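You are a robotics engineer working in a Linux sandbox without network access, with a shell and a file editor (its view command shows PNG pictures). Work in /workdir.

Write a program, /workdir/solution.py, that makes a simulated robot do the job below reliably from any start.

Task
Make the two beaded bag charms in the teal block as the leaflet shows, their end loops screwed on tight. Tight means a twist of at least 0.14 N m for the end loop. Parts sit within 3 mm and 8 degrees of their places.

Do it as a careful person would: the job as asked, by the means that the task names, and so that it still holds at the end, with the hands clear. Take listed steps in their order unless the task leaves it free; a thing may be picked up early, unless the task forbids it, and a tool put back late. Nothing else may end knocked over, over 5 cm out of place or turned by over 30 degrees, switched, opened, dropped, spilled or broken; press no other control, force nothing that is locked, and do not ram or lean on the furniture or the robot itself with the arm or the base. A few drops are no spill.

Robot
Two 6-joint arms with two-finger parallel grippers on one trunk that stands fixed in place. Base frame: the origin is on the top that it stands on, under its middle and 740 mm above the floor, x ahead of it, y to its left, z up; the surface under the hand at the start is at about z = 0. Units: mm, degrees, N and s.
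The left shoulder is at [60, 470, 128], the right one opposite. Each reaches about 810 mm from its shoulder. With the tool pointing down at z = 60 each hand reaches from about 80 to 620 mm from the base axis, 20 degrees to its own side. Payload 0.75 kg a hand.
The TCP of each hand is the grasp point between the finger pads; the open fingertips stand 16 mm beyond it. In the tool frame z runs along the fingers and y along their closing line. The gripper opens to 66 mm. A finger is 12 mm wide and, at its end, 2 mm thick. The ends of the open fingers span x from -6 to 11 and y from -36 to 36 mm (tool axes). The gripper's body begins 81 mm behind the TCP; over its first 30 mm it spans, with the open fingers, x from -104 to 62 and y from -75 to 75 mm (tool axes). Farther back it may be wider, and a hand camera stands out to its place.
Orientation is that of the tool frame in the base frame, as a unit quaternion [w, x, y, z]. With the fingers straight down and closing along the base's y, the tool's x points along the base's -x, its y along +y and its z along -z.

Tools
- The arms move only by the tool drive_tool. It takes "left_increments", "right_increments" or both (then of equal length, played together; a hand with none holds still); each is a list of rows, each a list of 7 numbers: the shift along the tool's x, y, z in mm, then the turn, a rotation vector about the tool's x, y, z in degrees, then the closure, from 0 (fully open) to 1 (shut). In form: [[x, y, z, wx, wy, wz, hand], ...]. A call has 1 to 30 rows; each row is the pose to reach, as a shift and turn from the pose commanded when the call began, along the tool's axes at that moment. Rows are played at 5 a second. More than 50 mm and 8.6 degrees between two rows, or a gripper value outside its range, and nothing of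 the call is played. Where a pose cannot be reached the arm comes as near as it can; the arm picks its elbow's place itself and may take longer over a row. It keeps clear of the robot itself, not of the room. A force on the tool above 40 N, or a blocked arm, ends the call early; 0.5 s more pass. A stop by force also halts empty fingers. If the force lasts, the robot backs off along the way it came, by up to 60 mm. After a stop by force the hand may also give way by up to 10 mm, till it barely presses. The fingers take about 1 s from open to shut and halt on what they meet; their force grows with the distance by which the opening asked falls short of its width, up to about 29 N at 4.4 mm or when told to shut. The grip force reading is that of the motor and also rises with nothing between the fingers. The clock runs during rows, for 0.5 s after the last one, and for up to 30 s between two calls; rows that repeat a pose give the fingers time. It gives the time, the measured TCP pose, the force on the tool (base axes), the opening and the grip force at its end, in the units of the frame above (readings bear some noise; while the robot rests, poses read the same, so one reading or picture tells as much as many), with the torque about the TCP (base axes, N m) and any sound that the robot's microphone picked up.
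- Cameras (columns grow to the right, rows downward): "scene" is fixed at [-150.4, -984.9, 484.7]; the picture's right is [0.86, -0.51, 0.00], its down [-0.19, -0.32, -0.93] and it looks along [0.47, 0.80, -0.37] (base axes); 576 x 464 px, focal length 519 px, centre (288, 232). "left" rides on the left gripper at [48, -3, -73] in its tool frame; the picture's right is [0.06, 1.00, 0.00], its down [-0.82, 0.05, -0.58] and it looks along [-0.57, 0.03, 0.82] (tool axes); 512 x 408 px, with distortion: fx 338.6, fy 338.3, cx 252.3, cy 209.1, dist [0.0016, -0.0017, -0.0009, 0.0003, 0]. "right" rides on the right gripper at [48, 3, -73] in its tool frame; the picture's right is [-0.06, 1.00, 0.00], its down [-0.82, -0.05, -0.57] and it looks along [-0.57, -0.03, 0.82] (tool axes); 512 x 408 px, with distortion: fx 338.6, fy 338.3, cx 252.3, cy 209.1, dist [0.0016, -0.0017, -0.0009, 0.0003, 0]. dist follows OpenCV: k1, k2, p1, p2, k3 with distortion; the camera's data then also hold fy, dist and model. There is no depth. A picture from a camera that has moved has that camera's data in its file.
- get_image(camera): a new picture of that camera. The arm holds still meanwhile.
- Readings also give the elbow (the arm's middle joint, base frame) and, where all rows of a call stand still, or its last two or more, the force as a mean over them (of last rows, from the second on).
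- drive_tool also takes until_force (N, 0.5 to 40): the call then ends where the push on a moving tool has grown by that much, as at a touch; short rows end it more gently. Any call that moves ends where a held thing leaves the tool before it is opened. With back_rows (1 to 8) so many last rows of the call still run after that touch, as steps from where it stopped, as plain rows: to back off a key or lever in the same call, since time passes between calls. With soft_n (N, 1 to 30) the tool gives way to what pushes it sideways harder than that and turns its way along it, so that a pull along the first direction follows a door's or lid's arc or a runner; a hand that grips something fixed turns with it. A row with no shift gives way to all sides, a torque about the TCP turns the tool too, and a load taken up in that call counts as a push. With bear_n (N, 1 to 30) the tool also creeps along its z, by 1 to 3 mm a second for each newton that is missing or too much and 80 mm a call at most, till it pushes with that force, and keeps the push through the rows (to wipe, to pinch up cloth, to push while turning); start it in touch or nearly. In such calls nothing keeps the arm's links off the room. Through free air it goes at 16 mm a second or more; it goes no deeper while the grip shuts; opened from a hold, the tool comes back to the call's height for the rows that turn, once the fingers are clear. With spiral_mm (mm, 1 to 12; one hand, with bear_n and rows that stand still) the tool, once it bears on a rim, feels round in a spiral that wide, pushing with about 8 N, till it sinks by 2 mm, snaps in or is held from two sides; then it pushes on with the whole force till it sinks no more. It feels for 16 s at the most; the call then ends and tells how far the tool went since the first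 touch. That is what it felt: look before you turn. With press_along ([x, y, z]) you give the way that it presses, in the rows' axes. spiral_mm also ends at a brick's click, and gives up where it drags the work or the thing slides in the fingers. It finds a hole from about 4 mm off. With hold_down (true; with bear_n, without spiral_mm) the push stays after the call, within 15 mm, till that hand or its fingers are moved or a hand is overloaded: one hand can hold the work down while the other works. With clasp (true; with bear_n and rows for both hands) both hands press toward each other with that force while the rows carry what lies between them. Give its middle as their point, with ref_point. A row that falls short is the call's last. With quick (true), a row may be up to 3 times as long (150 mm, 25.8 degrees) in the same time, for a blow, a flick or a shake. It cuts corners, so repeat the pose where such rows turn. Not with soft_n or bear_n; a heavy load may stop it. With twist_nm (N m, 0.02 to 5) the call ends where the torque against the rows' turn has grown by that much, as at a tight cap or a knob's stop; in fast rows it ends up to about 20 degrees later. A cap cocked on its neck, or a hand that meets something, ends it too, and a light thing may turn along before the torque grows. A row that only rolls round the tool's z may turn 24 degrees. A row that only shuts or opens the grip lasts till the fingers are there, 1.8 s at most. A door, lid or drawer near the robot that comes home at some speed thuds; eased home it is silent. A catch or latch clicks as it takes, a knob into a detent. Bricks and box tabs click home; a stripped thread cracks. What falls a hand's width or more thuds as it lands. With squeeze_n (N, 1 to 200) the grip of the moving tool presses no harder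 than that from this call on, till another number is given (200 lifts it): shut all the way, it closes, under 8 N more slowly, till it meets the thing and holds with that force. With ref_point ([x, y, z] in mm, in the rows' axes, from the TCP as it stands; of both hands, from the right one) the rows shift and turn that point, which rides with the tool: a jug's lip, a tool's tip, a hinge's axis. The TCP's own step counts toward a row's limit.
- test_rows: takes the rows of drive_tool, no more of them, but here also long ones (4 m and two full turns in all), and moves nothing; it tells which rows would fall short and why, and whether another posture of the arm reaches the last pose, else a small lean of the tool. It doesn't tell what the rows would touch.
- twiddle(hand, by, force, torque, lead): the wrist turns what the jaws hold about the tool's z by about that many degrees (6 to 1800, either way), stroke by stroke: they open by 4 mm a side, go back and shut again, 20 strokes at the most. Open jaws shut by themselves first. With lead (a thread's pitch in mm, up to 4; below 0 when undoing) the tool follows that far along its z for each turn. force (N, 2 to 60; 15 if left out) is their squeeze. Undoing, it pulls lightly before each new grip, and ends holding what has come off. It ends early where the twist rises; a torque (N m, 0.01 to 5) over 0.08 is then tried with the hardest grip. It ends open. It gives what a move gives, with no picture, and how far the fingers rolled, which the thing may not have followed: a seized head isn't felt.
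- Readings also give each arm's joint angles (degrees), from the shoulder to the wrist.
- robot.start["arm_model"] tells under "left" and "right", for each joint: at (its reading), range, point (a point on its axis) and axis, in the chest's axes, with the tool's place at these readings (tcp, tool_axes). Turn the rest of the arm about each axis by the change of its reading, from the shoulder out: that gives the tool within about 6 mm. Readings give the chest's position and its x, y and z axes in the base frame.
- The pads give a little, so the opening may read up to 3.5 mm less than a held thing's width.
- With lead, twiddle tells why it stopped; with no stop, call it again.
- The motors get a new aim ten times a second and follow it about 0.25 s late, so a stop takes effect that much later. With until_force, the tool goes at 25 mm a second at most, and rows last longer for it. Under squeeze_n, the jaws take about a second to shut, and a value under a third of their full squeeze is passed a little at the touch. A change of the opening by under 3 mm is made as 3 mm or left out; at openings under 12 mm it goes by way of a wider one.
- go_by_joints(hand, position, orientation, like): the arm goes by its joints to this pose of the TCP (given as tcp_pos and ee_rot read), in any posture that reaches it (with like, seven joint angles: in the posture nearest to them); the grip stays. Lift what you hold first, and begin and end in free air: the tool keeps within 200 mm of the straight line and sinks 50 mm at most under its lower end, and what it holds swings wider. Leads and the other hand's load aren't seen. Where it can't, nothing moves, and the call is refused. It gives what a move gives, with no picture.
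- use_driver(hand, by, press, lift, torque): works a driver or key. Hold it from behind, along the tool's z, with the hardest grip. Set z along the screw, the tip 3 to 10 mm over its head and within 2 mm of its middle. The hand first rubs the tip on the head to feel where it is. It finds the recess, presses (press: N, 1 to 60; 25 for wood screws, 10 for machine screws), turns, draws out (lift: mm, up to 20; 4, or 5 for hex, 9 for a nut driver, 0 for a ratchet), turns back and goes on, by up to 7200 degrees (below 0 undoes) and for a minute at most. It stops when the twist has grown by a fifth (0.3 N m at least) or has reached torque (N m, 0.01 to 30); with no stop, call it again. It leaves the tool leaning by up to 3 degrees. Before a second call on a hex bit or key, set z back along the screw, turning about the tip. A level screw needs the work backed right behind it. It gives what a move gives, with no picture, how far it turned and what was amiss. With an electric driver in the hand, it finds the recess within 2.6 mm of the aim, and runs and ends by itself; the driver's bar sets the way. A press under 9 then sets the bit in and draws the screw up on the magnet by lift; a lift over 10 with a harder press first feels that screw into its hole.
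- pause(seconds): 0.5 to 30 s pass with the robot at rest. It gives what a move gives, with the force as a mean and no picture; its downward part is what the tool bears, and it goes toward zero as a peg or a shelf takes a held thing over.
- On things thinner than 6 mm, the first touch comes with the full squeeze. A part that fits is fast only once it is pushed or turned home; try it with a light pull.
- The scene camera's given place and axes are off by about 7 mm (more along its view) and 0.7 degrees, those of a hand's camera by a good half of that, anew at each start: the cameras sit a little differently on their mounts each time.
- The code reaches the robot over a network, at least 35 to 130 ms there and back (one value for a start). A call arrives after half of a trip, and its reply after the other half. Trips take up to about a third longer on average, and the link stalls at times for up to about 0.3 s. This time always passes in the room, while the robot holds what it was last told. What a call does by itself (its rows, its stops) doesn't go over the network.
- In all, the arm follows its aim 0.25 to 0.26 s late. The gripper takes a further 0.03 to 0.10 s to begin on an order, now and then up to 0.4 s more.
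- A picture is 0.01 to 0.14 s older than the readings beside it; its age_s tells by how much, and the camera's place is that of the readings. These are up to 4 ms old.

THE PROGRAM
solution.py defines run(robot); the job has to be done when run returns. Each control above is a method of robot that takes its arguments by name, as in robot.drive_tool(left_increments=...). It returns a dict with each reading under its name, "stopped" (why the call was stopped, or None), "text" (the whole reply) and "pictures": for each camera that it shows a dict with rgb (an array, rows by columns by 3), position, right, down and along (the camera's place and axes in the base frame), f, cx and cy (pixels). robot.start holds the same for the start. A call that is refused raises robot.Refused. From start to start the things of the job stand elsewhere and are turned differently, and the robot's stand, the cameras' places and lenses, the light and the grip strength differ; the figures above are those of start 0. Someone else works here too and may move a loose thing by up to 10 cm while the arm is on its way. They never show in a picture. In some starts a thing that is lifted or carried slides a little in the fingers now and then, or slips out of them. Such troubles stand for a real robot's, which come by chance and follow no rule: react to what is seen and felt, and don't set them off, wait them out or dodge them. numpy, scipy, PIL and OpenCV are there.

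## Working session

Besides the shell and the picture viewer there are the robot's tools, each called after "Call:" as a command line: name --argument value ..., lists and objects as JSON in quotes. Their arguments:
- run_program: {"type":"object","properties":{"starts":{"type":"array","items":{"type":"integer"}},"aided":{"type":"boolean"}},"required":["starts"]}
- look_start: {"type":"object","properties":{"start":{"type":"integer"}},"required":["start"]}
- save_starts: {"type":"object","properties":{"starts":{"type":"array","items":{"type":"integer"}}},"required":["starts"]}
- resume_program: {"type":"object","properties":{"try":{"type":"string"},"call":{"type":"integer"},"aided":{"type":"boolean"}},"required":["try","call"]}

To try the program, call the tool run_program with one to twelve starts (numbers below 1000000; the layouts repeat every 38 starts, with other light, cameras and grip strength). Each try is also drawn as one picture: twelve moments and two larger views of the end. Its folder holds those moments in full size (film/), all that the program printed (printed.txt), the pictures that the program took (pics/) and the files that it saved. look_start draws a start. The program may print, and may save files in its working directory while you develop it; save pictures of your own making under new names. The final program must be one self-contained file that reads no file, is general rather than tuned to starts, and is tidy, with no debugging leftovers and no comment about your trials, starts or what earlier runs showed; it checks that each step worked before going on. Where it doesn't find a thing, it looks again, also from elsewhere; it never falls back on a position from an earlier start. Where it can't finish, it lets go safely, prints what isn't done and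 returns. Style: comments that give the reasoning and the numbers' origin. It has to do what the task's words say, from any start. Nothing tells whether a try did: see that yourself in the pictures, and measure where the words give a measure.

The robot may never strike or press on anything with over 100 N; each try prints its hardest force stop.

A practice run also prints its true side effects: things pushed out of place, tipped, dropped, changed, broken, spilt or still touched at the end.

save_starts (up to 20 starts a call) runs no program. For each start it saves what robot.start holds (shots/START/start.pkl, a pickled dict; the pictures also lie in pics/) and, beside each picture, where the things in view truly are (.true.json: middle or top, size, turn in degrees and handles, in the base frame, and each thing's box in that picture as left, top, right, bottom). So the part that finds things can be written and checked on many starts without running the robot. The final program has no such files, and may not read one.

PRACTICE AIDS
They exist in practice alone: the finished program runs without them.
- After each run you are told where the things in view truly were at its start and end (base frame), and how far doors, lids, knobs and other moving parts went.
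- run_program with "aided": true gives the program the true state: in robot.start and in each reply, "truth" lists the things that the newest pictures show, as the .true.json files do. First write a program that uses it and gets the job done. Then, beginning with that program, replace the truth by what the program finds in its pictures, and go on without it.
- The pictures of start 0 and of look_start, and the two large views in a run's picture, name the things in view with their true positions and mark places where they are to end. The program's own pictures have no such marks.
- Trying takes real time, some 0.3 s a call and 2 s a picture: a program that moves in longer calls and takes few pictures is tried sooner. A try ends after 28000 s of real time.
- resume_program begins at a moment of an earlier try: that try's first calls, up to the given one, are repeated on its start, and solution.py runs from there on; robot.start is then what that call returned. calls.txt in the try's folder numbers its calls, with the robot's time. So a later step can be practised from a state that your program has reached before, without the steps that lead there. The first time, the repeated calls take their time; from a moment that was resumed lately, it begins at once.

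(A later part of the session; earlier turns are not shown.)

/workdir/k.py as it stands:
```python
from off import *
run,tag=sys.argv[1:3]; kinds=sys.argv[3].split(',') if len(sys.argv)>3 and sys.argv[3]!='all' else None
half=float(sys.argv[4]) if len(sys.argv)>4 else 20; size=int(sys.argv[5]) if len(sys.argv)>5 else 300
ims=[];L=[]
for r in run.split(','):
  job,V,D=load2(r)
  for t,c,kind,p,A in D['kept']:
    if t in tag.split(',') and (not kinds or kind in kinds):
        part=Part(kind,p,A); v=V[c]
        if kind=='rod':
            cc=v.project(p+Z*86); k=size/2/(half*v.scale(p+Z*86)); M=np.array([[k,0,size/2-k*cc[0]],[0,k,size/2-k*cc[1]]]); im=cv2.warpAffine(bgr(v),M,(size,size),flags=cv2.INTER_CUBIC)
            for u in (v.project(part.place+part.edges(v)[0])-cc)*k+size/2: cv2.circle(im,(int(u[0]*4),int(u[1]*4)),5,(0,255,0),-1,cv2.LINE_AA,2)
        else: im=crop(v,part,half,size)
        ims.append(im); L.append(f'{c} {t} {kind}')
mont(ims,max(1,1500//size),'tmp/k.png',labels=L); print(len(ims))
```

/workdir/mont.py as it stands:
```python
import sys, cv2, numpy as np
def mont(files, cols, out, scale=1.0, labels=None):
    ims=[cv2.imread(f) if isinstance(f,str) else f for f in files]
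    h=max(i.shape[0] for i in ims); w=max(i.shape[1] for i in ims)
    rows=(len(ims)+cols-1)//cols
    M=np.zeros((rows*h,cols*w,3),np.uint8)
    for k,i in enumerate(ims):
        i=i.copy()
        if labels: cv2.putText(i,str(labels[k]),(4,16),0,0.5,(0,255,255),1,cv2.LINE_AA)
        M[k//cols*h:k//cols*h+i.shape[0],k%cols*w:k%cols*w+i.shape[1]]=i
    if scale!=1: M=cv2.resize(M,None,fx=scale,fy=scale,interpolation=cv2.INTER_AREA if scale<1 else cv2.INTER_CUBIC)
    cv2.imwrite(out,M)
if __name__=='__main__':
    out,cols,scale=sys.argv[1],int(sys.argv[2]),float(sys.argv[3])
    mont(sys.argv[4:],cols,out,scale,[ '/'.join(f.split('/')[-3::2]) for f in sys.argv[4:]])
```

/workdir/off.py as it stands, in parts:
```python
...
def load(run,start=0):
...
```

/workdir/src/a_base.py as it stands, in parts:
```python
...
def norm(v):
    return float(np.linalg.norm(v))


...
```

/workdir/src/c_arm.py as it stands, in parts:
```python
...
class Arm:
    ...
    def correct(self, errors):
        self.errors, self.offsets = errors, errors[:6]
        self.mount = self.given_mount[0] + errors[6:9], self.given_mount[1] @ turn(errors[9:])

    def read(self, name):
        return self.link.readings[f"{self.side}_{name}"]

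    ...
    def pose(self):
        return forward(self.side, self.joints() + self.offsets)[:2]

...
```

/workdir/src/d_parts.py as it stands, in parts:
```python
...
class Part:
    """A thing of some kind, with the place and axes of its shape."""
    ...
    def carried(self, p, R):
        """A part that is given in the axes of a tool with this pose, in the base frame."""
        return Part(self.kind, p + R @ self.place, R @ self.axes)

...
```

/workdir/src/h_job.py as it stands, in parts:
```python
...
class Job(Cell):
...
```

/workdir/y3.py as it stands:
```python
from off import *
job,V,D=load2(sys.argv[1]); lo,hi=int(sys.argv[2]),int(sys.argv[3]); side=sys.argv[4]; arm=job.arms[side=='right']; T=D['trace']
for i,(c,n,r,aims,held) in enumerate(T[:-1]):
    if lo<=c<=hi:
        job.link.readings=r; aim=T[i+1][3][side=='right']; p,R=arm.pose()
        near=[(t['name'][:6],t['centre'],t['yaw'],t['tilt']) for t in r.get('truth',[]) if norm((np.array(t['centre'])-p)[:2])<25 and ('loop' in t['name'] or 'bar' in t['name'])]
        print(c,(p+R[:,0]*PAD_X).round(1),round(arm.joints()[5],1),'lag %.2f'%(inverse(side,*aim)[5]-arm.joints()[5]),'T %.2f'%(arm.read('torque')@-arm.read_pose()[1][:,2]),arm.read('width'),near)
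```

```bash
cd /workdir; for s in 1 3 4 7; do echo == $s; tail -2 runs/025_start$s/notes.txt | cut -c1-150; cat runs/025_start$s/printed.txt | tail -3; done; free -m; nproc; sed -i 's/for i,(c,n,r,aims,held)/for i,(c,n,r,aims,held)/' y3.py; python3 y3.py 025_start10 474 501 right | cut -c1-200; awk '$1>=440 && $1<=471' runs/025_start10/notes.txt | cut -c1-200; python3 k.py 025_start10 held,hover,rod loop,rod 25 250
```

```text
== 1
320 472 placed yellow [-1.1 -0.2  0. ] 38 0.22
320 472 == PUT loop left
== 3
319 463 == PUT yellow right
319 463 fetch yellow right right [ 218.3 -211.7   10. ] 15 0 7.3 None
== 4
308 458 == PUT yellow right
308 458 fetch yellow right right [ 311.3 -373.6   10. ] 15 0 5.7 None
== 7
301 454 == PUT yellow right
301 454 fetch yellow right right [ 175.1 -275.7   10. ] 60 0 6.0 None
               total        used        free      shared  buff/cache   available
Mem:            3984         358        3561          13         288        3626
Swap:              0           0           0
2
474 [ 115.4 -125.7  110.3] -45.0 lag 0.17 T 0.00 14.0 [('end lo', [107.0, -127.0, 109.0], 110.0, 1)]
475 [216.8 -82.4 169.2] -74.2 lag -0.37 T -0.01 14.0 [('charm ', [210.0, -82.0, 63.0], -90.0, 0), ('end lo', [208.0, -82.0, 168.0], 127.0, 0)]
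477 [217.6 -80.4 140.6] -74.6 lag -0.03 T 0.02 14.0 [('charm ', [210.0, -82.0, 63.0], -90.0, 0), ('end lo', [209.0, -81.0, 139.0], 127.0, 0)]
478 [218.2 -81.7 131.4] -74.7 lag 0.38 T 0.01 14.0 [('charm ', [210.0, -82.0, 63.0], -90.0, 0), ('end lo', [209.0, -82.0, 130.0], 127.0, 1)]
479 [218.7 -80.1 124.6] -74.6 lag -0.12 T -0.01 14.0 [('charm ', [211.0, -81.0, 63.0], -90.0, 0), ('end lo', [210.0, -80.0, 124.0], 127.0, 0)]
480 [218.3 -82.5 137.2] -74.6 lag -0.25 T 0.04 14.0 [('charm ', [209.0, -83.0, 76.0], -90.0, 0), ('end lo', [209.0, -83.0, 136.0], 127.0, 0)]
481 [218.2 -82.8 168.6] -74.7 lag 0.08 T -0.03 14.0 [('charm ', [209.0, -83.0, 107.0], -90.0, 1), ('end lo', [209.0, -82.0, 168.0], 127.0, 1)]
482 [216.5 -81.5 164.4] -74.3 lag 0.16 T -0.00 14.0 [('charm ', [208.0, -82.0, 103.0], -90.0, 0), ('end lo', [207.0, -81.0, 163.0], 127.0, 0)]
484 [215.6 -78.2 139.6] -73.9 lag 0.06 T -0.00 14.0 [('charm ', [207.0, -78.0, 78.0], -90.0, 0), ('end lo', [207.0, -78.0, 138.0], 127.0, 0)]
485 [215.9 -76.4 134.9] -74.1 lag 0.02 T -0.06 14.4 [('charm ', [207.0, -77.0, 73.0], -90.0, 1), ('end lo', [207.0, -76.0, 134.0], 127.0, 1)]
486 [214.1 -78.7 134.7] -74.0 lag -0.13 T -0.02 14.0 [('charm ', [205.0, -80.0, 73.0], -90.0, 1), ('end lo', [205.0, -79.0, 134.0], 127.0, 1)]
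487 [214.5 -78.4 134.9] -74.0 lag 0.07 T -0.00 14.0 [('charm ', [206.0, -80.0, 74.0], -90.0, 1), ('end lo', [206.0, -78.0, 134.0], 127.0, 1)]
488 [215.4 -78.  135. ] -74.1 lag 0.12 T -0.02 14.0 [('charm ', [207.0, -79.0, 74.0], -90.0, 0), ('end lo', [207.0, -78.0, 134.0], 127.0, 0)]
489 [215.5 -77.9 135.1] -74.2 lag 0.01 T 0.03 14.0 [('charm ', [207.0, -79.0, 74.0], -90.0, 0), ('end lo', [207.0, -78.0, 134.0], 127.0, 0)]
490 [216.1 -75.3 132.2] -74.1 lag -0.10 T -0.00 14.4 [('charm ', [208.0, -77.0, 73.0], -90.0, 1), ('end lo', [208.0, -75.0, 134.0], 127.0, 1)]
491 [215.1 -78.3 137.6] -74.1 lag -0.15 T -0.02 14.0 [('charm ', [206.0, -80.0, 79.0], -90.0, 1), ('end lo', [206.0, -78.0, 139.0], 128.0, 1)]
492 [215.5 -77.9 168.8] -74.3 lag 0.19 T 0.00 14.0 [('end lo', [207.0, -77.0, 171.0], 128.0, 2)]
493 [216.5 -80.7 164.9] -74.5 lag 0.18 T -0.02 14.0 [('end lo', [208.0, -80.0, 167.0], 128.0, 1)]
495 [214.6 -82.8 139.6] -74.1 lag 0.17 T -0.02 14.0 [('end lo', [206.0, -83.0, 141.0], 127.0, 1)]
496 [213.8 -82.2 131. ] -74.1 lag 0.03 T -0.03 14.0 [('end lo', [205.0, -82.0, 133.0], 127.0, 1)]
497 [214.5 -82.7 130.8] -74.1 lag 0.03 T -0.00 14.0 [('end lo', [206.0, -83.0, 133.0], 127.0, 1)]
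498 [213.8 -82.8 130.9] -74.1 lag 0.00 T 0.00 14.0 [('end lo', [205.0, -83.0, 133.0], 127.0, 1)]
499 [214.3 -83.  131.1] -74.2 lag 0.10 T 0.01 14.0 [('end lo', [206.0, -83.0, 133.0], 127.0, 1)]
500 [214.6 -81.9 119.9] -74.2 lag 0.03 T 0.01 14.0 [('end lo', [206.0, -82.0, 122.0], 127.0, 1)]
501 [214.1 -83.9 117.3] 75.2 lag 0.02 T -0.02 14.0 [('end lo', [206.0, -85.0, 119.0], -21.0, 2)]
444 724 twists 0.03/14.4 0.04/14.4 0.01/14.4 0.05/14.4 0.07/14.4 0.16/14.4 0.24/14.4 0.22/14.4 [ 0.1 -0.7  0.6]
448 728 placed loop [ 0.7 -0.4  0. ] 31 0.1
448 728 == PUT loop right
448 728 fetch loop right right [  49.8 -205.5    8. ] -144 -40 12.5 [ 107.9 -127.7   17.2]
452 742 again loop [  51.  -198.7    8. ] [1.2 6.8 0. ] 90 65 0.91 0.09
455 747 down loop [-0.5  0.1  0.6]
456 748 gripped 15.1 32.8
460 757   slid? [-0.  -0.2 -1.2] [-0.3 -0.5  1. ] 0.75
460 757 held loop [ 3.4  0.  13.6] [-0.4 -0.2 -0.2] [-0.   0.1  0.6] 0.66
462 760 set down [0.1 0.4 2.5]
464 763 fetch loop right right [ 115.7 -124.4    6. ] 137 0 6.6 None
468 771 again loop [ 113.5 -126.6    6. ] [-2.2 -2.3  0. ] 0 41 0.77 0.11
471 776 down loop [-0.7  0.6  1.1]
36
```

View /workdir/tmp/k.png

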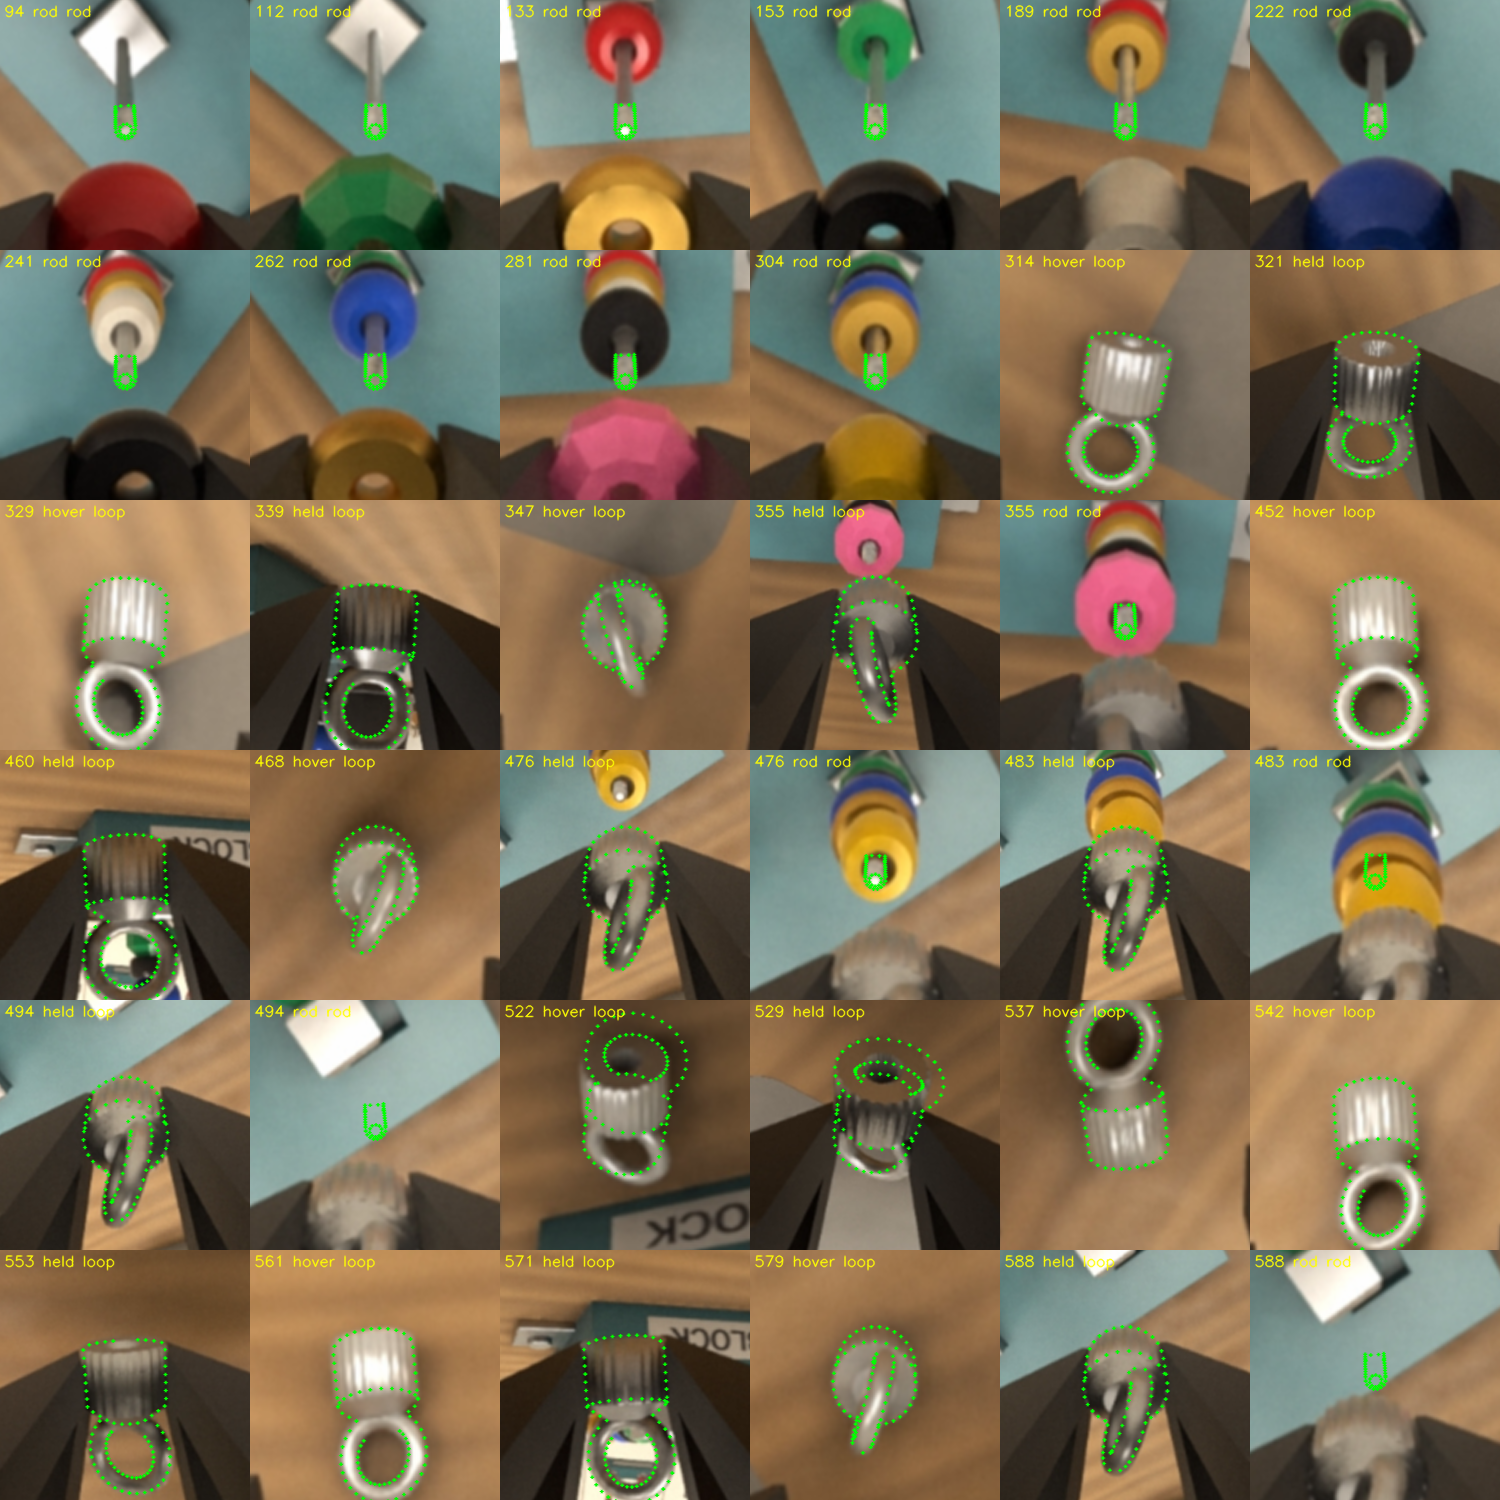

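```bash
cd /workdir; cat > y4.py <<'E'
from off import *
NAME={'red':'round bead','blue':'round bead','gold':'flat bead','black':'flat bead','white':'long bead','yellow':'long bead','pink':'faceted bead','green':'faceted bead','bar':'charm bar','loop':'end loop'}
MID={'bar':39.5,'loop':10}
def loadD(run):
    D=pickle.load(open(f'runs/{run}/log.pkl','rb'))
    class Rb: pass
    Rb.start=D['start']; job=Job(Rb); job.block=D['block']
    for a,e in zip(job.arms,D['errors']): a.correct(e)
    return job,D
if __name__=='__main__':
  for run in sys.argv[1:]:
    job,D=loadD(run); print('==',run); last=[None,None]
    for c,n,r,aims,helds in D['trace']:
        job.link.readings=r
        for i,(arm,h) in enumerate(zip(job.arms,helds)):
            if h is None: last[i]=None; continue
            p,R=arm.pose(); part=Part(*h).carried(p,R); mid=part.place+part.axes[:,2]*MID.get(h[0],0)
            T=[t for t in r.get('truth',[]) if t['name']==NAME[h[0]]]
            if not T: continue
            t=min(T,key=lambda t:norm(np.array(t['centre'])-mid)); rel=R.T@(np.array(t['centre'])-p); 
            if norm(np.array(t['centre'])-mid)>30 and arm.read('width')>3: continue
            dt=t['tilt']-np.degrees(np.arccos(np.clip(part.axes[2,2],-1,1)))
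            now=np.r_[rel,dt]
            if last[i] is not None and (norm((now-last[i][0])[:3])>3.0 or abs(now[3]-last[i][0][3])>3.5):
                print(c,h[0],'jump',(now-last[i][0]).round(1),'since call',last[i][1],'width',arm.read('width'),'tcp',p.round(0),'truth',t['centre'],t['tilt'])
            last[i]=now,c
E
python3 y4.py 025_start{2,5,6,8,9,10,11,12}
```

```text
== 025_start2
61 bar jump [-3.7  2.2  0.4  1.1] since call 60 width 18.9 tcp [218.  72. 109.] truth [214.0, 75.0, 135.0] 1
152 gold jump [-2.8 -2.3 -0.3 -0. ] since call 151 width 18.7 tcp [308.   0. 168.] truth [309.0, 0.0, 156.0] 0
392 loop jump [-3.2 -1.3  0.1 -0.4] since call 391 width 14.2 tcp [310.  -0. 126.] truth [311.0, 1.0, 125.0] 1
509 loop jump [-1.8  6.5  0.2  1.1] since call 508 width 14.2 tcp [338. -90. 154.] truth [336.0, -93.0, 153.0] 1
517 loop jump [ 3.9 -2.8 -0.6 -1.6] since call 516 width 14.2 tcp [316. -81. 124.] truth [311.0, -82.0, 124.0] 1
518 loop jump [-2.3 -2.6  0.8  0.1] since call 517 width 14.2 tcp [314. -85. 124.] truth [310.0, -83.0, 123.0] 1
== 025_start5
53 bar jump [-5.8  2.9 -0.7  1.1] since call 52 width 19.0 tcp [359.  54.  98.] truth [359.0, 51.0, 123.0] 1
71 bar jump [ 1.1 -3.6  0.2 -0.1] since call 70 width 19.0 tcp [358. -26. 103.] truth [359.0, -32.0, 124.0] 0
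146 gold jump [-3.1 -2.   0.5  0.3] since call 145 width 18.8 tcp [361.  54. 167.] truth [362.0, 53.0, 155.0] 0
186 white jump [-3.1 -0.4  2.  -0.1] since call 185 width 14.6 tcp [358.  54. 183.] truth [360.0, 53.0, 171.0] 1
205 blue jump [ 7.3  0.9 -1.8 -0.1] since call 204 width 19.4 tcp [235. -52. 169.] truth [240.0, -52.0, 160.0] 1
266 gold jump [-4.8  1.3 -0.3  0.1] since call 265 width 18.2 tcp [359. -24. 169.] truth [358.0, -30.0, 156.0] 0
285 pink jump [ 3.8  4.8 -0.9  0.1] since call 284 width 20.6 tcp [358.  52. 170.] truth [359.0, 51.0, 159.0] 0
304 yellow jump [-2.2 -3.5  0.4  0.1] since call 303 width 15.6 tcp [360. -25. 173.] truth [360.0, -31.0, 162.0] 1
330 loop jump [-1.3  3.2  1.1 -0.9] since call 329 width 14.9 tcp [244.  48.  56.] truth [233.0, 51.0, 42.0] 89
346 loop jump [-4.6 -1.2  0.9  1.3] since call 345 width 14.3 tcp [257. 116.  49.] truth [266.0, 118.0, 48.0] 12
363 loop jump [-0.8 -7.   0.7 -1.2] since call 362 width 14.3 tcp [359.  57. 168.] truth [360.0, 53.0, 166.0] 0
369 loop jump [2.6 7.3 0.4 0. ] since call 368 width 14.3 tcp [355.  55. 124.] truth [360.0, 53.0, 123.0] 0
370 loop jump [ 3.6 -2.1 -0.2 -0.2] since call 369 width 14.3 tcp [355.  56. 124.] truth [361.0, 53.0, 123.0] 0
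464 loop jump [ 4.9 -0.9 -4.   1. ] since call 463 width 15.2 tcp [463. -59. 110.] truth [464.0, -58.0, 107.0] 1
483 loop jump [ 7.5  1.2 -0.3  0.3] since call 482 width 14.8 tcp [360. -63. 174.] truth [363.0, -70.0, 173.0] 13
491 loop jump [-5.4 -4.8 -0.3 -2.6] since call 490 width 14.3 tcp [361. -29. 125.] truth [359.0, -32.0, 124.0] 0
492 loop jump [-2.   4.3  0.2  1.2] since call 491 width 14.3 tcp [358. -33. 125.] truth [359.0, -33.0, 124.0] 1
== 025_start6
73 bar jump [-0.1  0.5 -0.  -9.3] since call 71 width 19.2 tcp [206.  77.  24.] truth [170.0, 86.0, 13.0] 90
93 bar jump [ 3.8 -4.3  3.3  0.4] since call 92 width 19.2 tcp [195.  31. 109.] truth [186.0, 27.0, 137.0] 1
108 bar jump [ 0.5 -3.6 -0.  -0.1] since call 107 width 19.2 tcp [270. -49. 102.] truth [263.0, -50.0, 123.0] 0
125 bar jump [-4.2  3.5 -0.2 -0.3] since call 124 width 19.2 tcp [ 265. -128.  102.] truth [260.0, -132.0, 123.0] 0
144 red jump [-3.  -0.3  1.4  2.9] since call 143 width 19.8 tcp [367. -75. 110.] truth [362.0, -76.0, 97.0] 3
205 gold jump [-5.7 -3.8 -4.5 -4.4] since call 204 width 18.2 tcp [203.  46. 111.] truth [208.0, 41.0, 99.0] 12
206 gold jump [0.6 0.5 0.4 5.4] since call 205 width 18.2 tcp [205.  77.  49.] truth [211.0, 74.0, 36.0] 5
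259 white jump [-4.1 -0.8  0.9  1.4] since call 258 width 15.7 tcp [366. -76. 111.] truth [362.0, -77.0, 97.0] 1
274 white jump [-2.  -2.7 -0.2  0.1] since call 273 width 15.0 tcp [260. -47. 174.] truth [259.0, -49.0, 162.0] 0
292 blue jump [ 0.3  3.1 -0.  -0.1] since call 291 width 20.5 tcp [220.  77.  55.] truth [215.0, 77.0, 45.0] 0
327 black jump [ 1.9 -4.4  0.7 -0. ] since call 326 width 19.2 tcp [269. -49. 168.] truth [262.0, -49.0, 156.0] 1
343 gold jump [ 5.   3.5  0.4 -0.9] since call 342 width 19.2 tcp [ 268. -134.  169.] truth [259.0, -132.0, 156.0] 0
380 pink jump [ 3.1 -5.8  0.8  0.1] since call 379 width 20.2 tcp [271. -49. 170.] truth [263.0, -49.0, 158.0] 0
399 yellow jump [-9.   2.8 -4.  -0.1] since call 398 width 15.4 tcp [ 182. -221.   55.] truth [184.0, -226.0, 45.0] 0
438 loop jump [ 3.  -7.2  2.   1.2] since call 437 width 14.4 tcp [182.  11.  96.] truth [176.0, 7.0, 92.0] 44
458 loop jump [-3.6 -5.8  0.2 -0.2] since call 457 width 14.4 tcp [261. -49. 169.] truth [259.0, -47.0, 167.0] 0
465 loop jump [ 7.5  4.7 -0.6 -0.9] since call 464 width 14.4 tcp [267. -43. 125.] truth [262.0, -47.0, 124.0] 1
466 loop jump [-2.5 -7.3  0.1  0.7] since call 465 width 14.4 tcp [266. -49. 124.] truth [261.0, -47.0, 123.0] 1
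571 loop jump [4.2 9.2 2.8 0.1] since call 570 width 15.4 tcp [ 242. -260.  110.] truth [236.0, -254.0, 107.0] 49
572 loop jump [-6.1  0.1  0.7 -0.1] since call 571 width 15.4 tcp [ 198. -228.  109.] truth [186.0, -227.0, 109.0] 1
589 loop jump [ 1.2  5.9 -0.4 -0.1] since call 588 width 14.4 tcp [ 263. -130.  168.] truth [260.0, -133.0, 167.0] 0
595 loop jump [ 8.5 -4.   0.5 -1.8] since call 594 width 14.4 tcp [ 269. -130.  124.] truth [261.0, -131.0, 123.0] 0
596 loop jump [-5.5 -4.7 -0.4 -0.1] since call 595 width 14.4 tcp [ 266. -134.  124.] truth [261.0, -133.0, 123.0] 0
== 025_start8
341 loop jump [-0.8  3.   1.1 -0.3] since call 340 width 14.3 tcp [417.  45. 105.] truth [417.0, 53.0, 104.0] 39
359 loop jump [ 0.4  3.5 -0.6 -0. ] since call 358 width 14.3 tcp [331.  10. 161.] truth [327.0, 9.0, 160.0] 0
501 loop jump [-0.4 -0.4 -0.1  4. ] since call 499 width 14.3 tcp [312. -82. 143.] truth [313.0, -84.0, 142.0] 4
504 loop jump [ 2.4 -0.1 -0.4 -3.7] since call 503 width 14.3 tcp [319. -84. 124.] truth [314.0, -83.0, 124.0] 3
== 025_start9
277 pink jump [-3.2 -0.1  0.9  0.2] since call 276 width 20.5 tcp [213.  48. 171.] truth [211.0, 53.0, 159.0] 0
315 loop jump [ 2.2 -0.7 -1.7  6.7] since call 314 width 14.2 tcp [221. 194.  17.] truth [217.0, 195.0, 14.0] 66
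318 loop jump [4.6 3.4 0.4 0. ] since call 317 width 14.2 tcp [219. 202.  56.] truth [219.0, 204.0, 52.0] 61
334 loop jump [-1.4 -4.1 -1.   1.1] since call 333 width 14.2 tcp [314. 111.  51.] truth [309.0, 104.0, 50.0] 6
337 loop jump [-0.3 -0.2 -0.3 -3.8] since call 335 width 14.2 tcp [318. 107.  24.] truth [313.0, 100.0, 24.0] 0
357 loop jump [-2.6 -4.1  0.7 -1.4] since call 356 width 14.2 tcp [209.  48. 125.] truth [209.0, 51.0, 123.0] 0
== 025_start10
92 red jump [  0.5 -13.8   0.2  -0.2] since call 91 width 20.9 tcp [216.  -1. 239.] truth [211.0, 3.0, 227.0] 0
111 green jump [-1.1  5.2 -0.9 -0.2] since call 110 width 20.9 tcp [222. -80. 169.] truth [210.0, -84.0, 159.0] 0
188 white jump [ 4.8 -5.5  0.6 -0.1] since call 187 width 15.5 tcp [219.   3. 170.] truth [207.0, 2.0, 160.0] 0
206 blue jump [ 1.3 13.6  1.1  0. ] since call 205 width 20.5 tcp [343. -22.  56.] truth [331.0, -22.0, 46.0] 0
280 pink jump [ 3.4 -3.6  0.6 -0.2] since call 279 width 20.9 tcp [222.   1. 168.] truth [208.0, 1.0, 157.0] 0
320 loop jump [-5.3  4.   0.2  0.2] since call 319 width 15.1 tcp [317.  78.  56.] truth [311.0, 86.0, 44.0] 91
336 loop jump [  5.1 -14.6   0.4   0.9] since call 335 width 14.4 tcp [317.  82. 109.] truth [309.0, 77.0, 107.0] 27
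337 loop jump [-4.6 -1.7  0.4 -0.2] since call 336 width 14.4 tcp [317.  82. 108.] truth [306.0, 77.0, 107.0] 1
354 loop jump [ 5.1  9.  -0.3 -0.3] since call 353 width 14.0 tcp [221.   0. 167.] truth [209.0, 2.0, 167.0] 0
356 loop jump [-0.3 -0.1  0.3  8.5] since call 354 width 14.0 tcp [222.  -2. 139.] truth [211.0, 0.0, 138.0] 0
360 loop jump [-15.1  -6.3  -0.5  -0.3] since call 359 width 14.0 tcp [215.  -3. 124.] truth [209.0, -1.0, 124.0] 1
361 loop jump [-1.7  8.1  0.7 -0.5] since call 360 width 14.0 tcp [216.   0. 123.] truth [210.0, 0.0, 123.0] 1
458 loop jump [12.   4.1 -0.9 -0.6] since call 457 width 15.1 tcp [  91. -145.   53.] truth [87.0, -143.0, 50.0] 30
459 loop jump [ 1.2 -5.1 -0.   0.1] since call 458 width 15.1 tcp [ 107. -128.   52.] truth [106.0, -129.0, 50.0] 0
475 loop jump [-3.1 -2.9 -0.  -1. ] since call 474 width 14.0 tcp [214. -81. 169.] truth [208.0, -82.0, 168.0] 0
490 loop jump [ 0.2 -0.6 -3.  -0.5] since call 489 width 14.4 tcp [213. -73. 132.] truth [208.0, -75.0, 134.0] 1
501 loop jump [15.5 -5.3  0.2 -0.9] since call 500 width 14.0 tcp [218. -84. 117.] truth [206.0, -85.0, 119.0] 2
502 loop jump [-5.2 -6.8  0.1 -0. ] since call 501 width 14.0 tcp [215. -87. 117.] truth [205.0, -85.0, 119.0] 2
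528 loop jump [-2.5 -4.4  0.7 -0.2] since call 527 width 14.0 tcp [ 112. -124.   55.] truth [103.0, -124.0, 41.0] 91
530 loop jump [ 0.5 -0.2  0.  11.7] since call 528 width 14.0 tcp [ 114. -122.   30.] truth [104.0, -122.0, 16.0] 91
548 loop jump [ 4.3  2.3  1.6 27.6] since call 547 width 14.4 tcp [  72. -170.   18.] truth [69.0, -175.0, 9.0] 86
551 loop jump [-7.3 12.6 -1.1  0.8] since call 550 width 14.0 tcp [  64. -177.   56.] truth [55.0, -175.0, 47.0] 81
552 loop jump [-5.6 -4.2 -0.5 -0. ] since call 551 width 14.0 tcp [  60. -177.   58.] truth [49.0, -179.0, 48.0] 87
554 loop jump [  0.5   0.2   0.4 -22.5] since call 552 width 14.0 tcp [  59. -173.   29.] truth [49.0, -176.0, 19.0] 87
568 loop jump [14.9  0.2 -2.1 -7.2] since call 567 width 14.4 tcp [ 103. -133.  169.] truth [101.0, -132.0, 167.0] 22
569 loop jump [ 0.4 -2.3  0.4  7.4] since call 568 width 14.4 tcp [ 107. -128.  170.] truth [107.0, -128.0, 168.0] 13
586 loop jump [-11.8  12.2  -0.9  -0.2] since call 585 width 14.0 tcp [197. -86. 158.] truth [190.0, -89.0, 157.0] 0
587 loop jump [-2.6 -3.5  0.8  1.2] since call 586 width 14.0 tcp [215. -81. 169.] truth [210.0, -83.0, 167.0] 1
596 loop jump [16.2 -5.  -1.2  0.4] since call 595 width 14.0 tcp [216. -83. 121.] truth [204.0, -84.0, 120.0] 2
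597 loop jump [-4.9 -7.8  0.6 -0.3] since call 596 width 14.0 tcp [215. -86. 120.] truth [204.0, -84.0, 119.0] 2
== 025_start11
53 bar jump [ 4.1  2.1 -0.2 -0. ] since call 52 width 19.0 tcp [255. 101. 102.] truth [259.0, 102.0, 123.0] 0
71 bar jump [ 3.3 -0.3 -1.   0.1] since call 70 width 19.0 tcp [255.  22. 102.] truth [259.0, 18.0, 124.0] 0
131 gold jump [ 3.9 -0.2 -2.8 -0.6] since call 130 width 18.9 tcp [ 85.  95. 153.] truth [88.0, 90.0, 140.0] 12
148 gold jump [-3.5 -1.9  0.3  0. ] since call 147 width 18.9 tcp [258. 101. 169.] truth [261.0, 101.0, 156.0] 0
227 black jump [1.8 6.9 1.3 1.2] since call 226 width 19.5 tcp [352. 112. 171.] truth [358.0, 115.0, 156.0] 3
264 gold jump [ 3.8 -6.   0.2  0.4] since call 263 width 18.7 tcp [246.  -2. 181.] truth [253.0, -8.0, 169.0] 13
283 pink jump [ 3.1 -0.9 -0.8  0. ] since call 282 width 20.6 tcp [253. 101. 169.] truth [259.0, 103.0, 159.0] 0
324 loop jump [-1.1  8.   0.2 -0.1] since call 323 width 15.0 tcp [320. 102. 174.] truth [326.0, 94.0, 171.0] 31
351 loop jump [ 7.2  4.1  0.3 -1. ] since call 350 width 14.2 tcp [253. 100. 125.] truth [260.0, 101.0, 123.0] 0
352 loop jump [ 0.6 -3.1 -0.1  0.1] since call 351 width 14.2 tcp [253. 104. 125.] truth [259.0, 102.0, 123.0] 0
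446 loop jump [-4.4  1.9  3.4  0.8] since call 445 width 15.2 tcp [367.  29. 169.] truth [373.0, 14.0, 154.0] 91
463 loop jump [ 3.7 -8.2 -0.   0.8] since call 462 width 14.2 tcp [364.  18. 109.] truth [370.0, 24.0, 108.0] 23
481 loop jump [ 3.4 -4.5 -0.9 -1. ] since call 480 width 14.2 tcp [257.  23. 166.] truth [260.0, 20.0, 166.0] 0
490 loop jump [-2.4  6.7 -0.3  0.4] since call 489 width 14.2 tcp [258.  15. 124.] truth [260.0, 16.0, 124.0] 2
491 loop jump [ 4.9 -3.1 -0.1 -0.3] since call 490 width 14.2 tcp [254.  19. 123.] truth [259.0, 18.0, 123.0] 1
== 025_start12
54 bar jump [ 5.1 -0.2 -0.5 -0.2] since call 53 width 18.8 tcp [256.  99. 101.] truth [260.0, 103.0, 123.0] 0
72 bar jump [-3.2 -1.9 -0.6 -0.1] since call 71 width 18.8 tcp [255.  20. 101.] truth [259.0, 18.0, 124.0] 0
91 red jump [ 1.6  5.2  0.4 -0.9] since call 90 width 20.2 tcp [257.  98. 168.] truth [260.0, 102.0, 159.0] 0
133 gold jump [ 2.7  1.7 -2.2  0.4] since call 132 width 19.0 tcp [126.  38. 160.] truth [133.0, 37.0, 149.0] 13
173 black jump [-4.  -0.1  0.3 -0. ] since call 172 width 19.0 tcp [260.  17. 166.] truth [262.0, 20.0, 154.0] 0
212 blue jump [ 1.4 -4.7 -0.4 -0.1] since call 211 width 19.9 tcp [259.  18. 168.] truth [261.0, 18.0, 160.0] 1
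267 pink jump [ 3.5  0.9 -0.8 -0.9] since call 266 width 19.6 tcp [256.  98. 168.] truth [259.0, 102.0, 158.0] 0
304 loop jump [ 2.5 -4.5  0.1 -0. ] since call 303 width 15.1 tcp [367. 102.  56.] truth [373.0, 109.0, 44.0] 91
320 loop jump [0.3 7.9 0.3 0.1] since call 319 width 14.3 tcp [368. 107. 169.] truth [373.0, 101.0, 167.0] 27
321 loop jump [ 3.   0.2  0.3 -0.4] since call 320 width 14.3 tcp [367. 107. 169.] truth [370.0, 101.0, 167.0] 0
344 loop jump [ 9.7  0.2  0.7 -1.5] since call 343 width 14.3 tcp [253.  97. 123.] truth [260.0, 100.0, 123.0] 1
345 loop jump [-1.6 -4.  -0.2 -1.1] since call 344 width 14.3 tcp [253. 100. 123.] truth [259.0, 101.0, 123.0] 0
443 loop jump [-4.1 -5.5  0.1 -0.2] since call 442 width 15.1 tcp [335. -79. 168.] truth [332.0, -86.0, 173.0] 11
461 loop jump [ 6.2 -4.9 -0.2  0.2] since call 460 width 14.3 tcp [267.   9. 162.] truth [274.0, 8.0, 160.0] 0
471 loop jump [-8.1  4.2  1.  -1.3] since call 470 width 14.3 tcp [259.  17. 125.] truth [261.0, 18.0, 123.0] 0
472 loop jump [ 3.4  3.8 -0.3 -0. ] since call 471 width 14.3 tcp [257.  13. 124.] truth [260.0, 16.0, 123.0] 0
```

```bash
cd /workdir; sed -n '1,200p' runs/025_start6/notes.txt | awk '$1>=45 && $1<=125' | cut -c1-200; echo; awk '$1>=95 && $1<=125' runs/025_start8/notes.txt | cut -c1-200; echo;  awk '$1>=305 && $1<=345' runs/025_start9/notes.txt | cut -c1-200; grep -h SOUND runs/025_*/notes.txt | head; tail -3 runs/025_start{1,3,4,7}/printed.txt; grep -h TROUBLE runs/025_start{1,3,4,7}/notes.txt
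```

```text
45 85 calibration [265.6 -89.7   0.7] 15 0 5.213103623392971
45 85 found bar [197.7  27.8  10. ] 0 83 5
45 85 found bar [ 337.7 -213.4   10. ] 0 60 8
45 85 found black [120.8  53.7   4.5] 0 57 6
45 85 found green [ 193.3 -241.5    7.5] 0 53 6
45 85 found blue [223.2 215.9   9. ] 0 53 5
45 85 found loop [140.9 -75.1   8. ] 90 48 7
45 85 found pink [179.1 277.5   7.5] 0 48 4
45 85 found black [ 268.2 -269.9    4.5] 0 47 6
45 85 found red [115.2 119.9   9. ] 0 45 6
45 85 found gold [ 132.9 -314.2    4.5] 0 41 2
45 85 found yellow [ 193.3 -402.1   10. ] 0 37 3
45 85 found gold [ 297.2 -385.2    4.5] 0 37 5
45 85 found white [296.1 101.1  10. ] 0 36 8
45 85 found loop [ 301.8 -329.7    8. ] 90 32 6
45 85 calibration [264.4 -89.9   0.6] 15 14 5.019150944788721
45 85 == PUT bar left
45 85 fetch bar left right [197.7  28.2  10. ] 60 0 5.9 None
48 109 again bar [198.7  27.8  10. ] [ 1.  -0.5 -0. ] 0 66 0.75 0.14
51 113 down bar [ 0.2 -1.2 -0.8]
52 115 gripped 19.2 22.6
55 119 TROUBLE the bar slipped out
60 126 found bar [209.4 -33.5  10. ] 90 80 2
60 126 fetch bar left right [209.4 -33.5  10. ] 180 -20 14.1 [207.4  77.2  21. ]
63 133 again bar [211.5 -33.5  10.1] [ 2.1 -0.1  0.1] 90 105 0.65 0.14
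66 136 down bar [-0.4  0.8 -0. ]
67 138 gripped 19.2 22.5
72 144   slid? [ 5.2 -0.9 -8.1] [0.3 9.3 0.8] 0.63
72 144 held bar [ 3.3  0.  13. ] [ 5.2 -0.9 -8.1] [0.3 9.3 0.8] 0.4
74 146 set down [0.7 1.  5.2]
76 149 fetch bar left left [215.4  76.2  10.2] 164 -40 9.7 [195.3  30.5  21.2]
80 163 again bar [201.4  78.   10. ] [-13.9   1.8  -0.2] 90 11 0.25 0.08
80 163 again bar [201.4  78.   10. ] [-13.9   1.8  -0.2] 90 9 0.25 0.08
84 172 found bar [293.2  49.9  10. ] 90 98 2
84 172 fetch bar left left [293.2  49.9  10. ] 164 -40 15.2 [195.3  30.5  21.2]
86 178 again bar [295.2  49.6  10. ] [ 2.1 -0.3  0. ] 90 122 0.83 0.13
89 182 down bar [-0.3 -0.8  0.2]
90 183 gripped 19.2 22.9
95 191   slid? [ 1.8  0.1 -3.1] [ 0.1 -1.5  0.4] 0.79
95 191 held bar [ 3.   0.  12.9] [ 0.5  0.  -0.3] [ 0.1 -0.1 -0.1] 0.7
97 193 set down [ 0.6 -0.5  0.6]
99 196 fetch bar left right [190.4  24.3  10. ] 46 0 6.0 None
102 208 again bar [190.8  26.3  10. ] [ 0.4  2.  -0. ] 0 57 0.81 0.15
105 211 down bar [ 0.6 -0.5 -0.7]
106 213 gripped 19.2 22.7
109 216   slid? [-0.7  0.   0. ] [-0.  -0.1 -0.1] 0.77
109 216 held bar [ 3.5  0.  17.9] [-0.7  0.   0. ] [ 0.  -0.1 -0.1] 0.77
109 216 mouth [-0.   0.4 -0. ] [-0.3  0.1  0.1]
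111 219 corner [ 0.8  0.5 -3.5]
112 221 swept [ 0.1 -0.  -4.9]
114 224 seated [ 0.2 -0.1  0.3]
117 228 placed bar [-0. -0.  0.] 74 0.09
117 228 == PUT bar right
117 228 fetch bar right right [ 336.2 -212.5   10. ] 20 0 4.6 None
119 230 again bar [ 335.8 -213.2   10. ] [-0.4 -0.6 -0. ] 0 74 0.81 0.09
122 234 down bar [0.2 0.4 0.1]
123 235 gripped 19.2 22.9

95 168 seated [0.4 0.1 0.7]
98 172 placed bar [ 1.5 -0.9  0. ] 89 0.15
98 172 == PUT red left
98 172 fetch red left left [469.6  57.7   9. ] 195 0 7.4 None
102 183 again red [469.7  58.2   9. ] [0.  0.5 0. ] 0 60 0.99 0.09
105 186 down red [ 0.6 -1.   4.1]
105 186 TROUBLE the fingers met something at the red
107 190 fetch red left left [469.7  58.2   9. ] 165 0 5.9 None
109 192 again red [469.7  58.1   9. ] [ 0. -0. -0.] 0 70 0.99 0.09
112 195 down red [-0.5 -0.2  0.4]
113 196 gripped 20.7 32.7
116 200   slid? [ 0.2  0.  -0.7] [-0.2  1.9 -0. ] 0.94
116 200 held red [ 4.3  0.  10. ] [-0.1  0.  -0.2] [-0.   0.5 -0. ] 0.88
116 200 rod [0.2 0.7 0. ] 9.8 0.8
118 203 over [-0.1 -0.   2.9] [-0.1 -0.   2.9]
119 204 entry (0, 0) [-0.2  0.  -7. ]
120 206 bottom [-0.6  0.5  0.4]
123 209 placed red [-0.6  0.5  0. ] 47 0.08
123 209 == PUT green right
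123 209 fetch green right right [ 241.9 -146.3    7.5] 75 0 6.4 None

305 456 placed yellow [1.1 0.2 0. ] 37 0.16
305 456 == PUT loop left
305 456 fetch loop left left [202.6 155.7   8. ] 156 -40 10.3 [318.3 106.9  17.2]
309 468 again loop [203.5 152.    8. ] [ 0.8 -3.7  0. ] 90 59 0.96 0.05
312 471 down loop [-1.2  1.  -0.3]
313 473 gripped 15.1 32.9
316 477 TROUBLE stopped in row 10 (left hand): the force on the tool passed its limit at 43 N (the readings are from after the stop); the commanded pose is now the measured one
320 486   slid? [-0.8  0.3 -1.8] [ -0.1 -12.4  -1.8] 0.63
320 486 held loop [ 4.2  0.  12.8] [-0.7  0.3 -0.1] [ 0.  -0.2 -1.6] 0.56
322 492 set down [ 0.  -0.3 -0.7]
324 495 fetch loop left left [215.  199.6   8. ] 31 -40 8.8 [318.3 106.9  17.2]
328 500 again loop [217.4 200.    8. ] [2.4 0.3 0. ] 91 51 0.96 0.07
331 504 down loop [ 0.9 -0.7  0.9]
332 505 gripped 14.2 32.9
336 513   slid? [-0.2 -0.5  0.1] [-0.9 -4.2 -3.4] 0.7
336 513 held loop [ 3.   0.  13.4] [-0.2 -0.5  0.1] [-0.9 -4.2 -3.4] 0.49
338 516 set down [-1.  -0.4 -0.2]
340 520 fetch loop left left [313.6  98.9   6. ] -18 0 5.9 None
344 527 again loop [313.3  98.8   6. ] [-0.2 -0.1 -0. ] 0 45 0.73 0.1
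149 246 TROUBLE the black is not in the fingers as it should be
191 295 TROUBLE the blue is not in the fingers as it should betail: option used in invalid context -- 3
```

```bash
cd /workdir; for s in 1 3 4 7; do grep -B5 -A9 TROUBLE runs/025_start$s/notes.txt | cut -c1-170 | sed "s/^/$s: /"; done; for s in 2 5 6 8 9 10 11 12; do echo "$s $(grep -m1 gripped runs/025_start$s/notes.txt)"; grep twists runs/025_start$s/notes.txt | grep -E "0\.[12][0-9]/" | sed 's/.*twists//' | awk '{s=""; for(i=1;i<=NF;i++) if($i ~ /\// && $i+0>0.065) s=s" "$i; print "   ",s}' ; done
```

```text
1: 142 236 == PUT black right
1: 142 236 fetch black right right [ 198.1 -366.4    4.5] 30 -15 6.3 [ 234.1 -171.4   16.9]
1: 145 241 again black [ 201.2 -368.8    4.5] [ 3.1 -2.4 -0. ] 0 63 0.82 0.06
1: 148 245 down black [0.3 0.9 0.5]
1: 149 246 gripped 0.0 21.0
1: 149 246 TROUBLE the black is not in the fingers as it should be
1: 151 249 fetch black right right [ 201.2 -368.8    4.5] 55 -15 5.7 [ 234.1 -171.4   16.9]
1: 153 251 again black [ 211.2 -367.7    4.5] [10.   1.1  0. ] 0 -23 0.1 0.38
1: 153 251 again black [ 208.6 -367.9   10.2] [7.3 0.9 5.7] 81 -12 0.12 0.39
1: 157 258 found black [ 222.7 -270.9    4.5] 0 44 2
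1: 157 258 fetch black right right [ 222.7 -270.9    4.5] 60 0 5.4 None
1: 159 262 again black [ 221.5 -269.5    4.5] [-1.2  1.4 -0. ] 0 58 0.88 0.11
1: 162 265 down black [-0.   0.3  0.9]
1: 163 266 gripped 18.8 28.2
1: 166 270   slid? [-0.9 -0.   1.9] [-0.3  1.1  0.3] 0.85
4: 184 282 == PUT blue right
4: 184 282 fetch blue right left [320.5 190.8   9. ] 315 0 5.6 [193.6 -74.2  20.5]
4: 187 290 again blue [322.1 189.6   9. ] [ 1.6 -1.3 -0. ] 0 62 0.91 0.06
4: 190 294 down blue [ 0.1 -0.1  0. ]
4: 191 295 gripped 0.0 16.4
4: 191 295 TROUBLE the blue is not in the fingers as it should be
4: 193 298 fetch blue right left [322.1 189.6   9. ] 343 0 4.6 [193.6 -74.2  20.5]
4: 195 300 again blue [326.5 176.8   9. ] [  4.3 -12.8   0. ] 0 -80 0.0 0.95
4: 195 300 again blue [326.8 175.1  10.7] [  4.7 -14.5   1.8] 60 -72 0.0 0.95
4: 199 307 found blue [263.4 168.6   9. ] 0 65 2
4: 199 307 fetch blue right left [263.4 168.6   9. ] 300 0 4.5 [193.6 -74.2  20.5]
4: 201 310 again blue [265.3 167.7   9. ] [ 1.9 -1.  -0. ] 0 63 0.93 0.07
4: 204 314 down blue [ 0.1 -0.7 -0.9]
4: 205 315 gripped 20.6 20.1
4: 208 319   slid? [-0.7  0.1  0.6] [0.1 1.4 0.2] 0.85
2 58 122 gripped 18.9 32.8
     0.08/14.2 0.16/14.2 0.21/14.2 0.24/14.2 0.28/14.2
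     0.13/14.2 0.12/14.2 0.21/14.2 0.20/14.2 0.24/14.2 0.28/14.2
5 51 100 gripped 19.0 29.4
     0.07/14.3 0.14/14.3 0.18/14.3 0.23/14.3 0.26/14.4
     0.13/14.3 0.14/14.3 0.13/14.3 0.18/14.3 0.19/14.3 0.22/14.3 0.29/14.3 0.30/14.4
6 52 115 gripped 19.2 22.6
     0.08/14.4 0.07/14.4 0.10/14.4 0.07/14.4 0.10/14.4 0.07/14.4 0.08/14.4 0.07/14.4
     0.08/14.7 0.14/14.7 0.18/14.4 0.21/14.4 0.21/14.7 0.19/15.0 0.15/15.4 0.09/15.4
     0.07/14.4 0.07/14.4 0.11/14.4 0.09/14.4 0.09/14.4 0.07/14.4 0.07/14.4
     0.07/14.4 0.14/14.4 0.18/14.4 0.21/14.4 0.24/14.4 0.27/14.4
8 52 108 gripped 19.0 33.2
     0.09/14.3 0.11/14.3 0.17/14.3 0.19/14.3 0.20/14.3 0.24/14.3 0.24/14.3
     0.12/14.3 0.16/14.3 0.19/14.3 0.22/14.3 0.28/14.3
9 51 107 gripped 18.9 33.2
     0.08/14.2 0.13/14.2 0.12/14.2 0.13/14.2 0.16/14.2 0.20/14.2 0.20/14.2 0.25/14.4 0.29/14.4
     0.09/14.2 0.11/14.2 0.15/14.2 0.15/14.2 0.18/14.2 0.21/14.2 0.28/14.2 0.29/14.2
10 52 107 gripped 18.7 33.3
     0.07/14.4 0.16/14.4 0.24/14.4 0.22/14.4
11 51 107 gripped 19.0 31.1
     0.08/14.2 0.18/14.2 0.19/14.2 0.25/14.2 0.24/14.2
     0.10/14.2 0.12/14.2 0.11/14.2 0.14/14.2 0.22/14.2 0.21/14.2 0.28/14.4 0.31/14.4
12 52 108 gripped 18.8 32.6
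     0.07/14.3 0.09/14.3 0.19/14.3 0.17/14.3 0.25/14.3 0.26/14.3
     0.12/14.3 0.12/14.3 0.15/14.3 0.16/14.3 0.21/14.3 0.23/14.3 0.29/14.3
```

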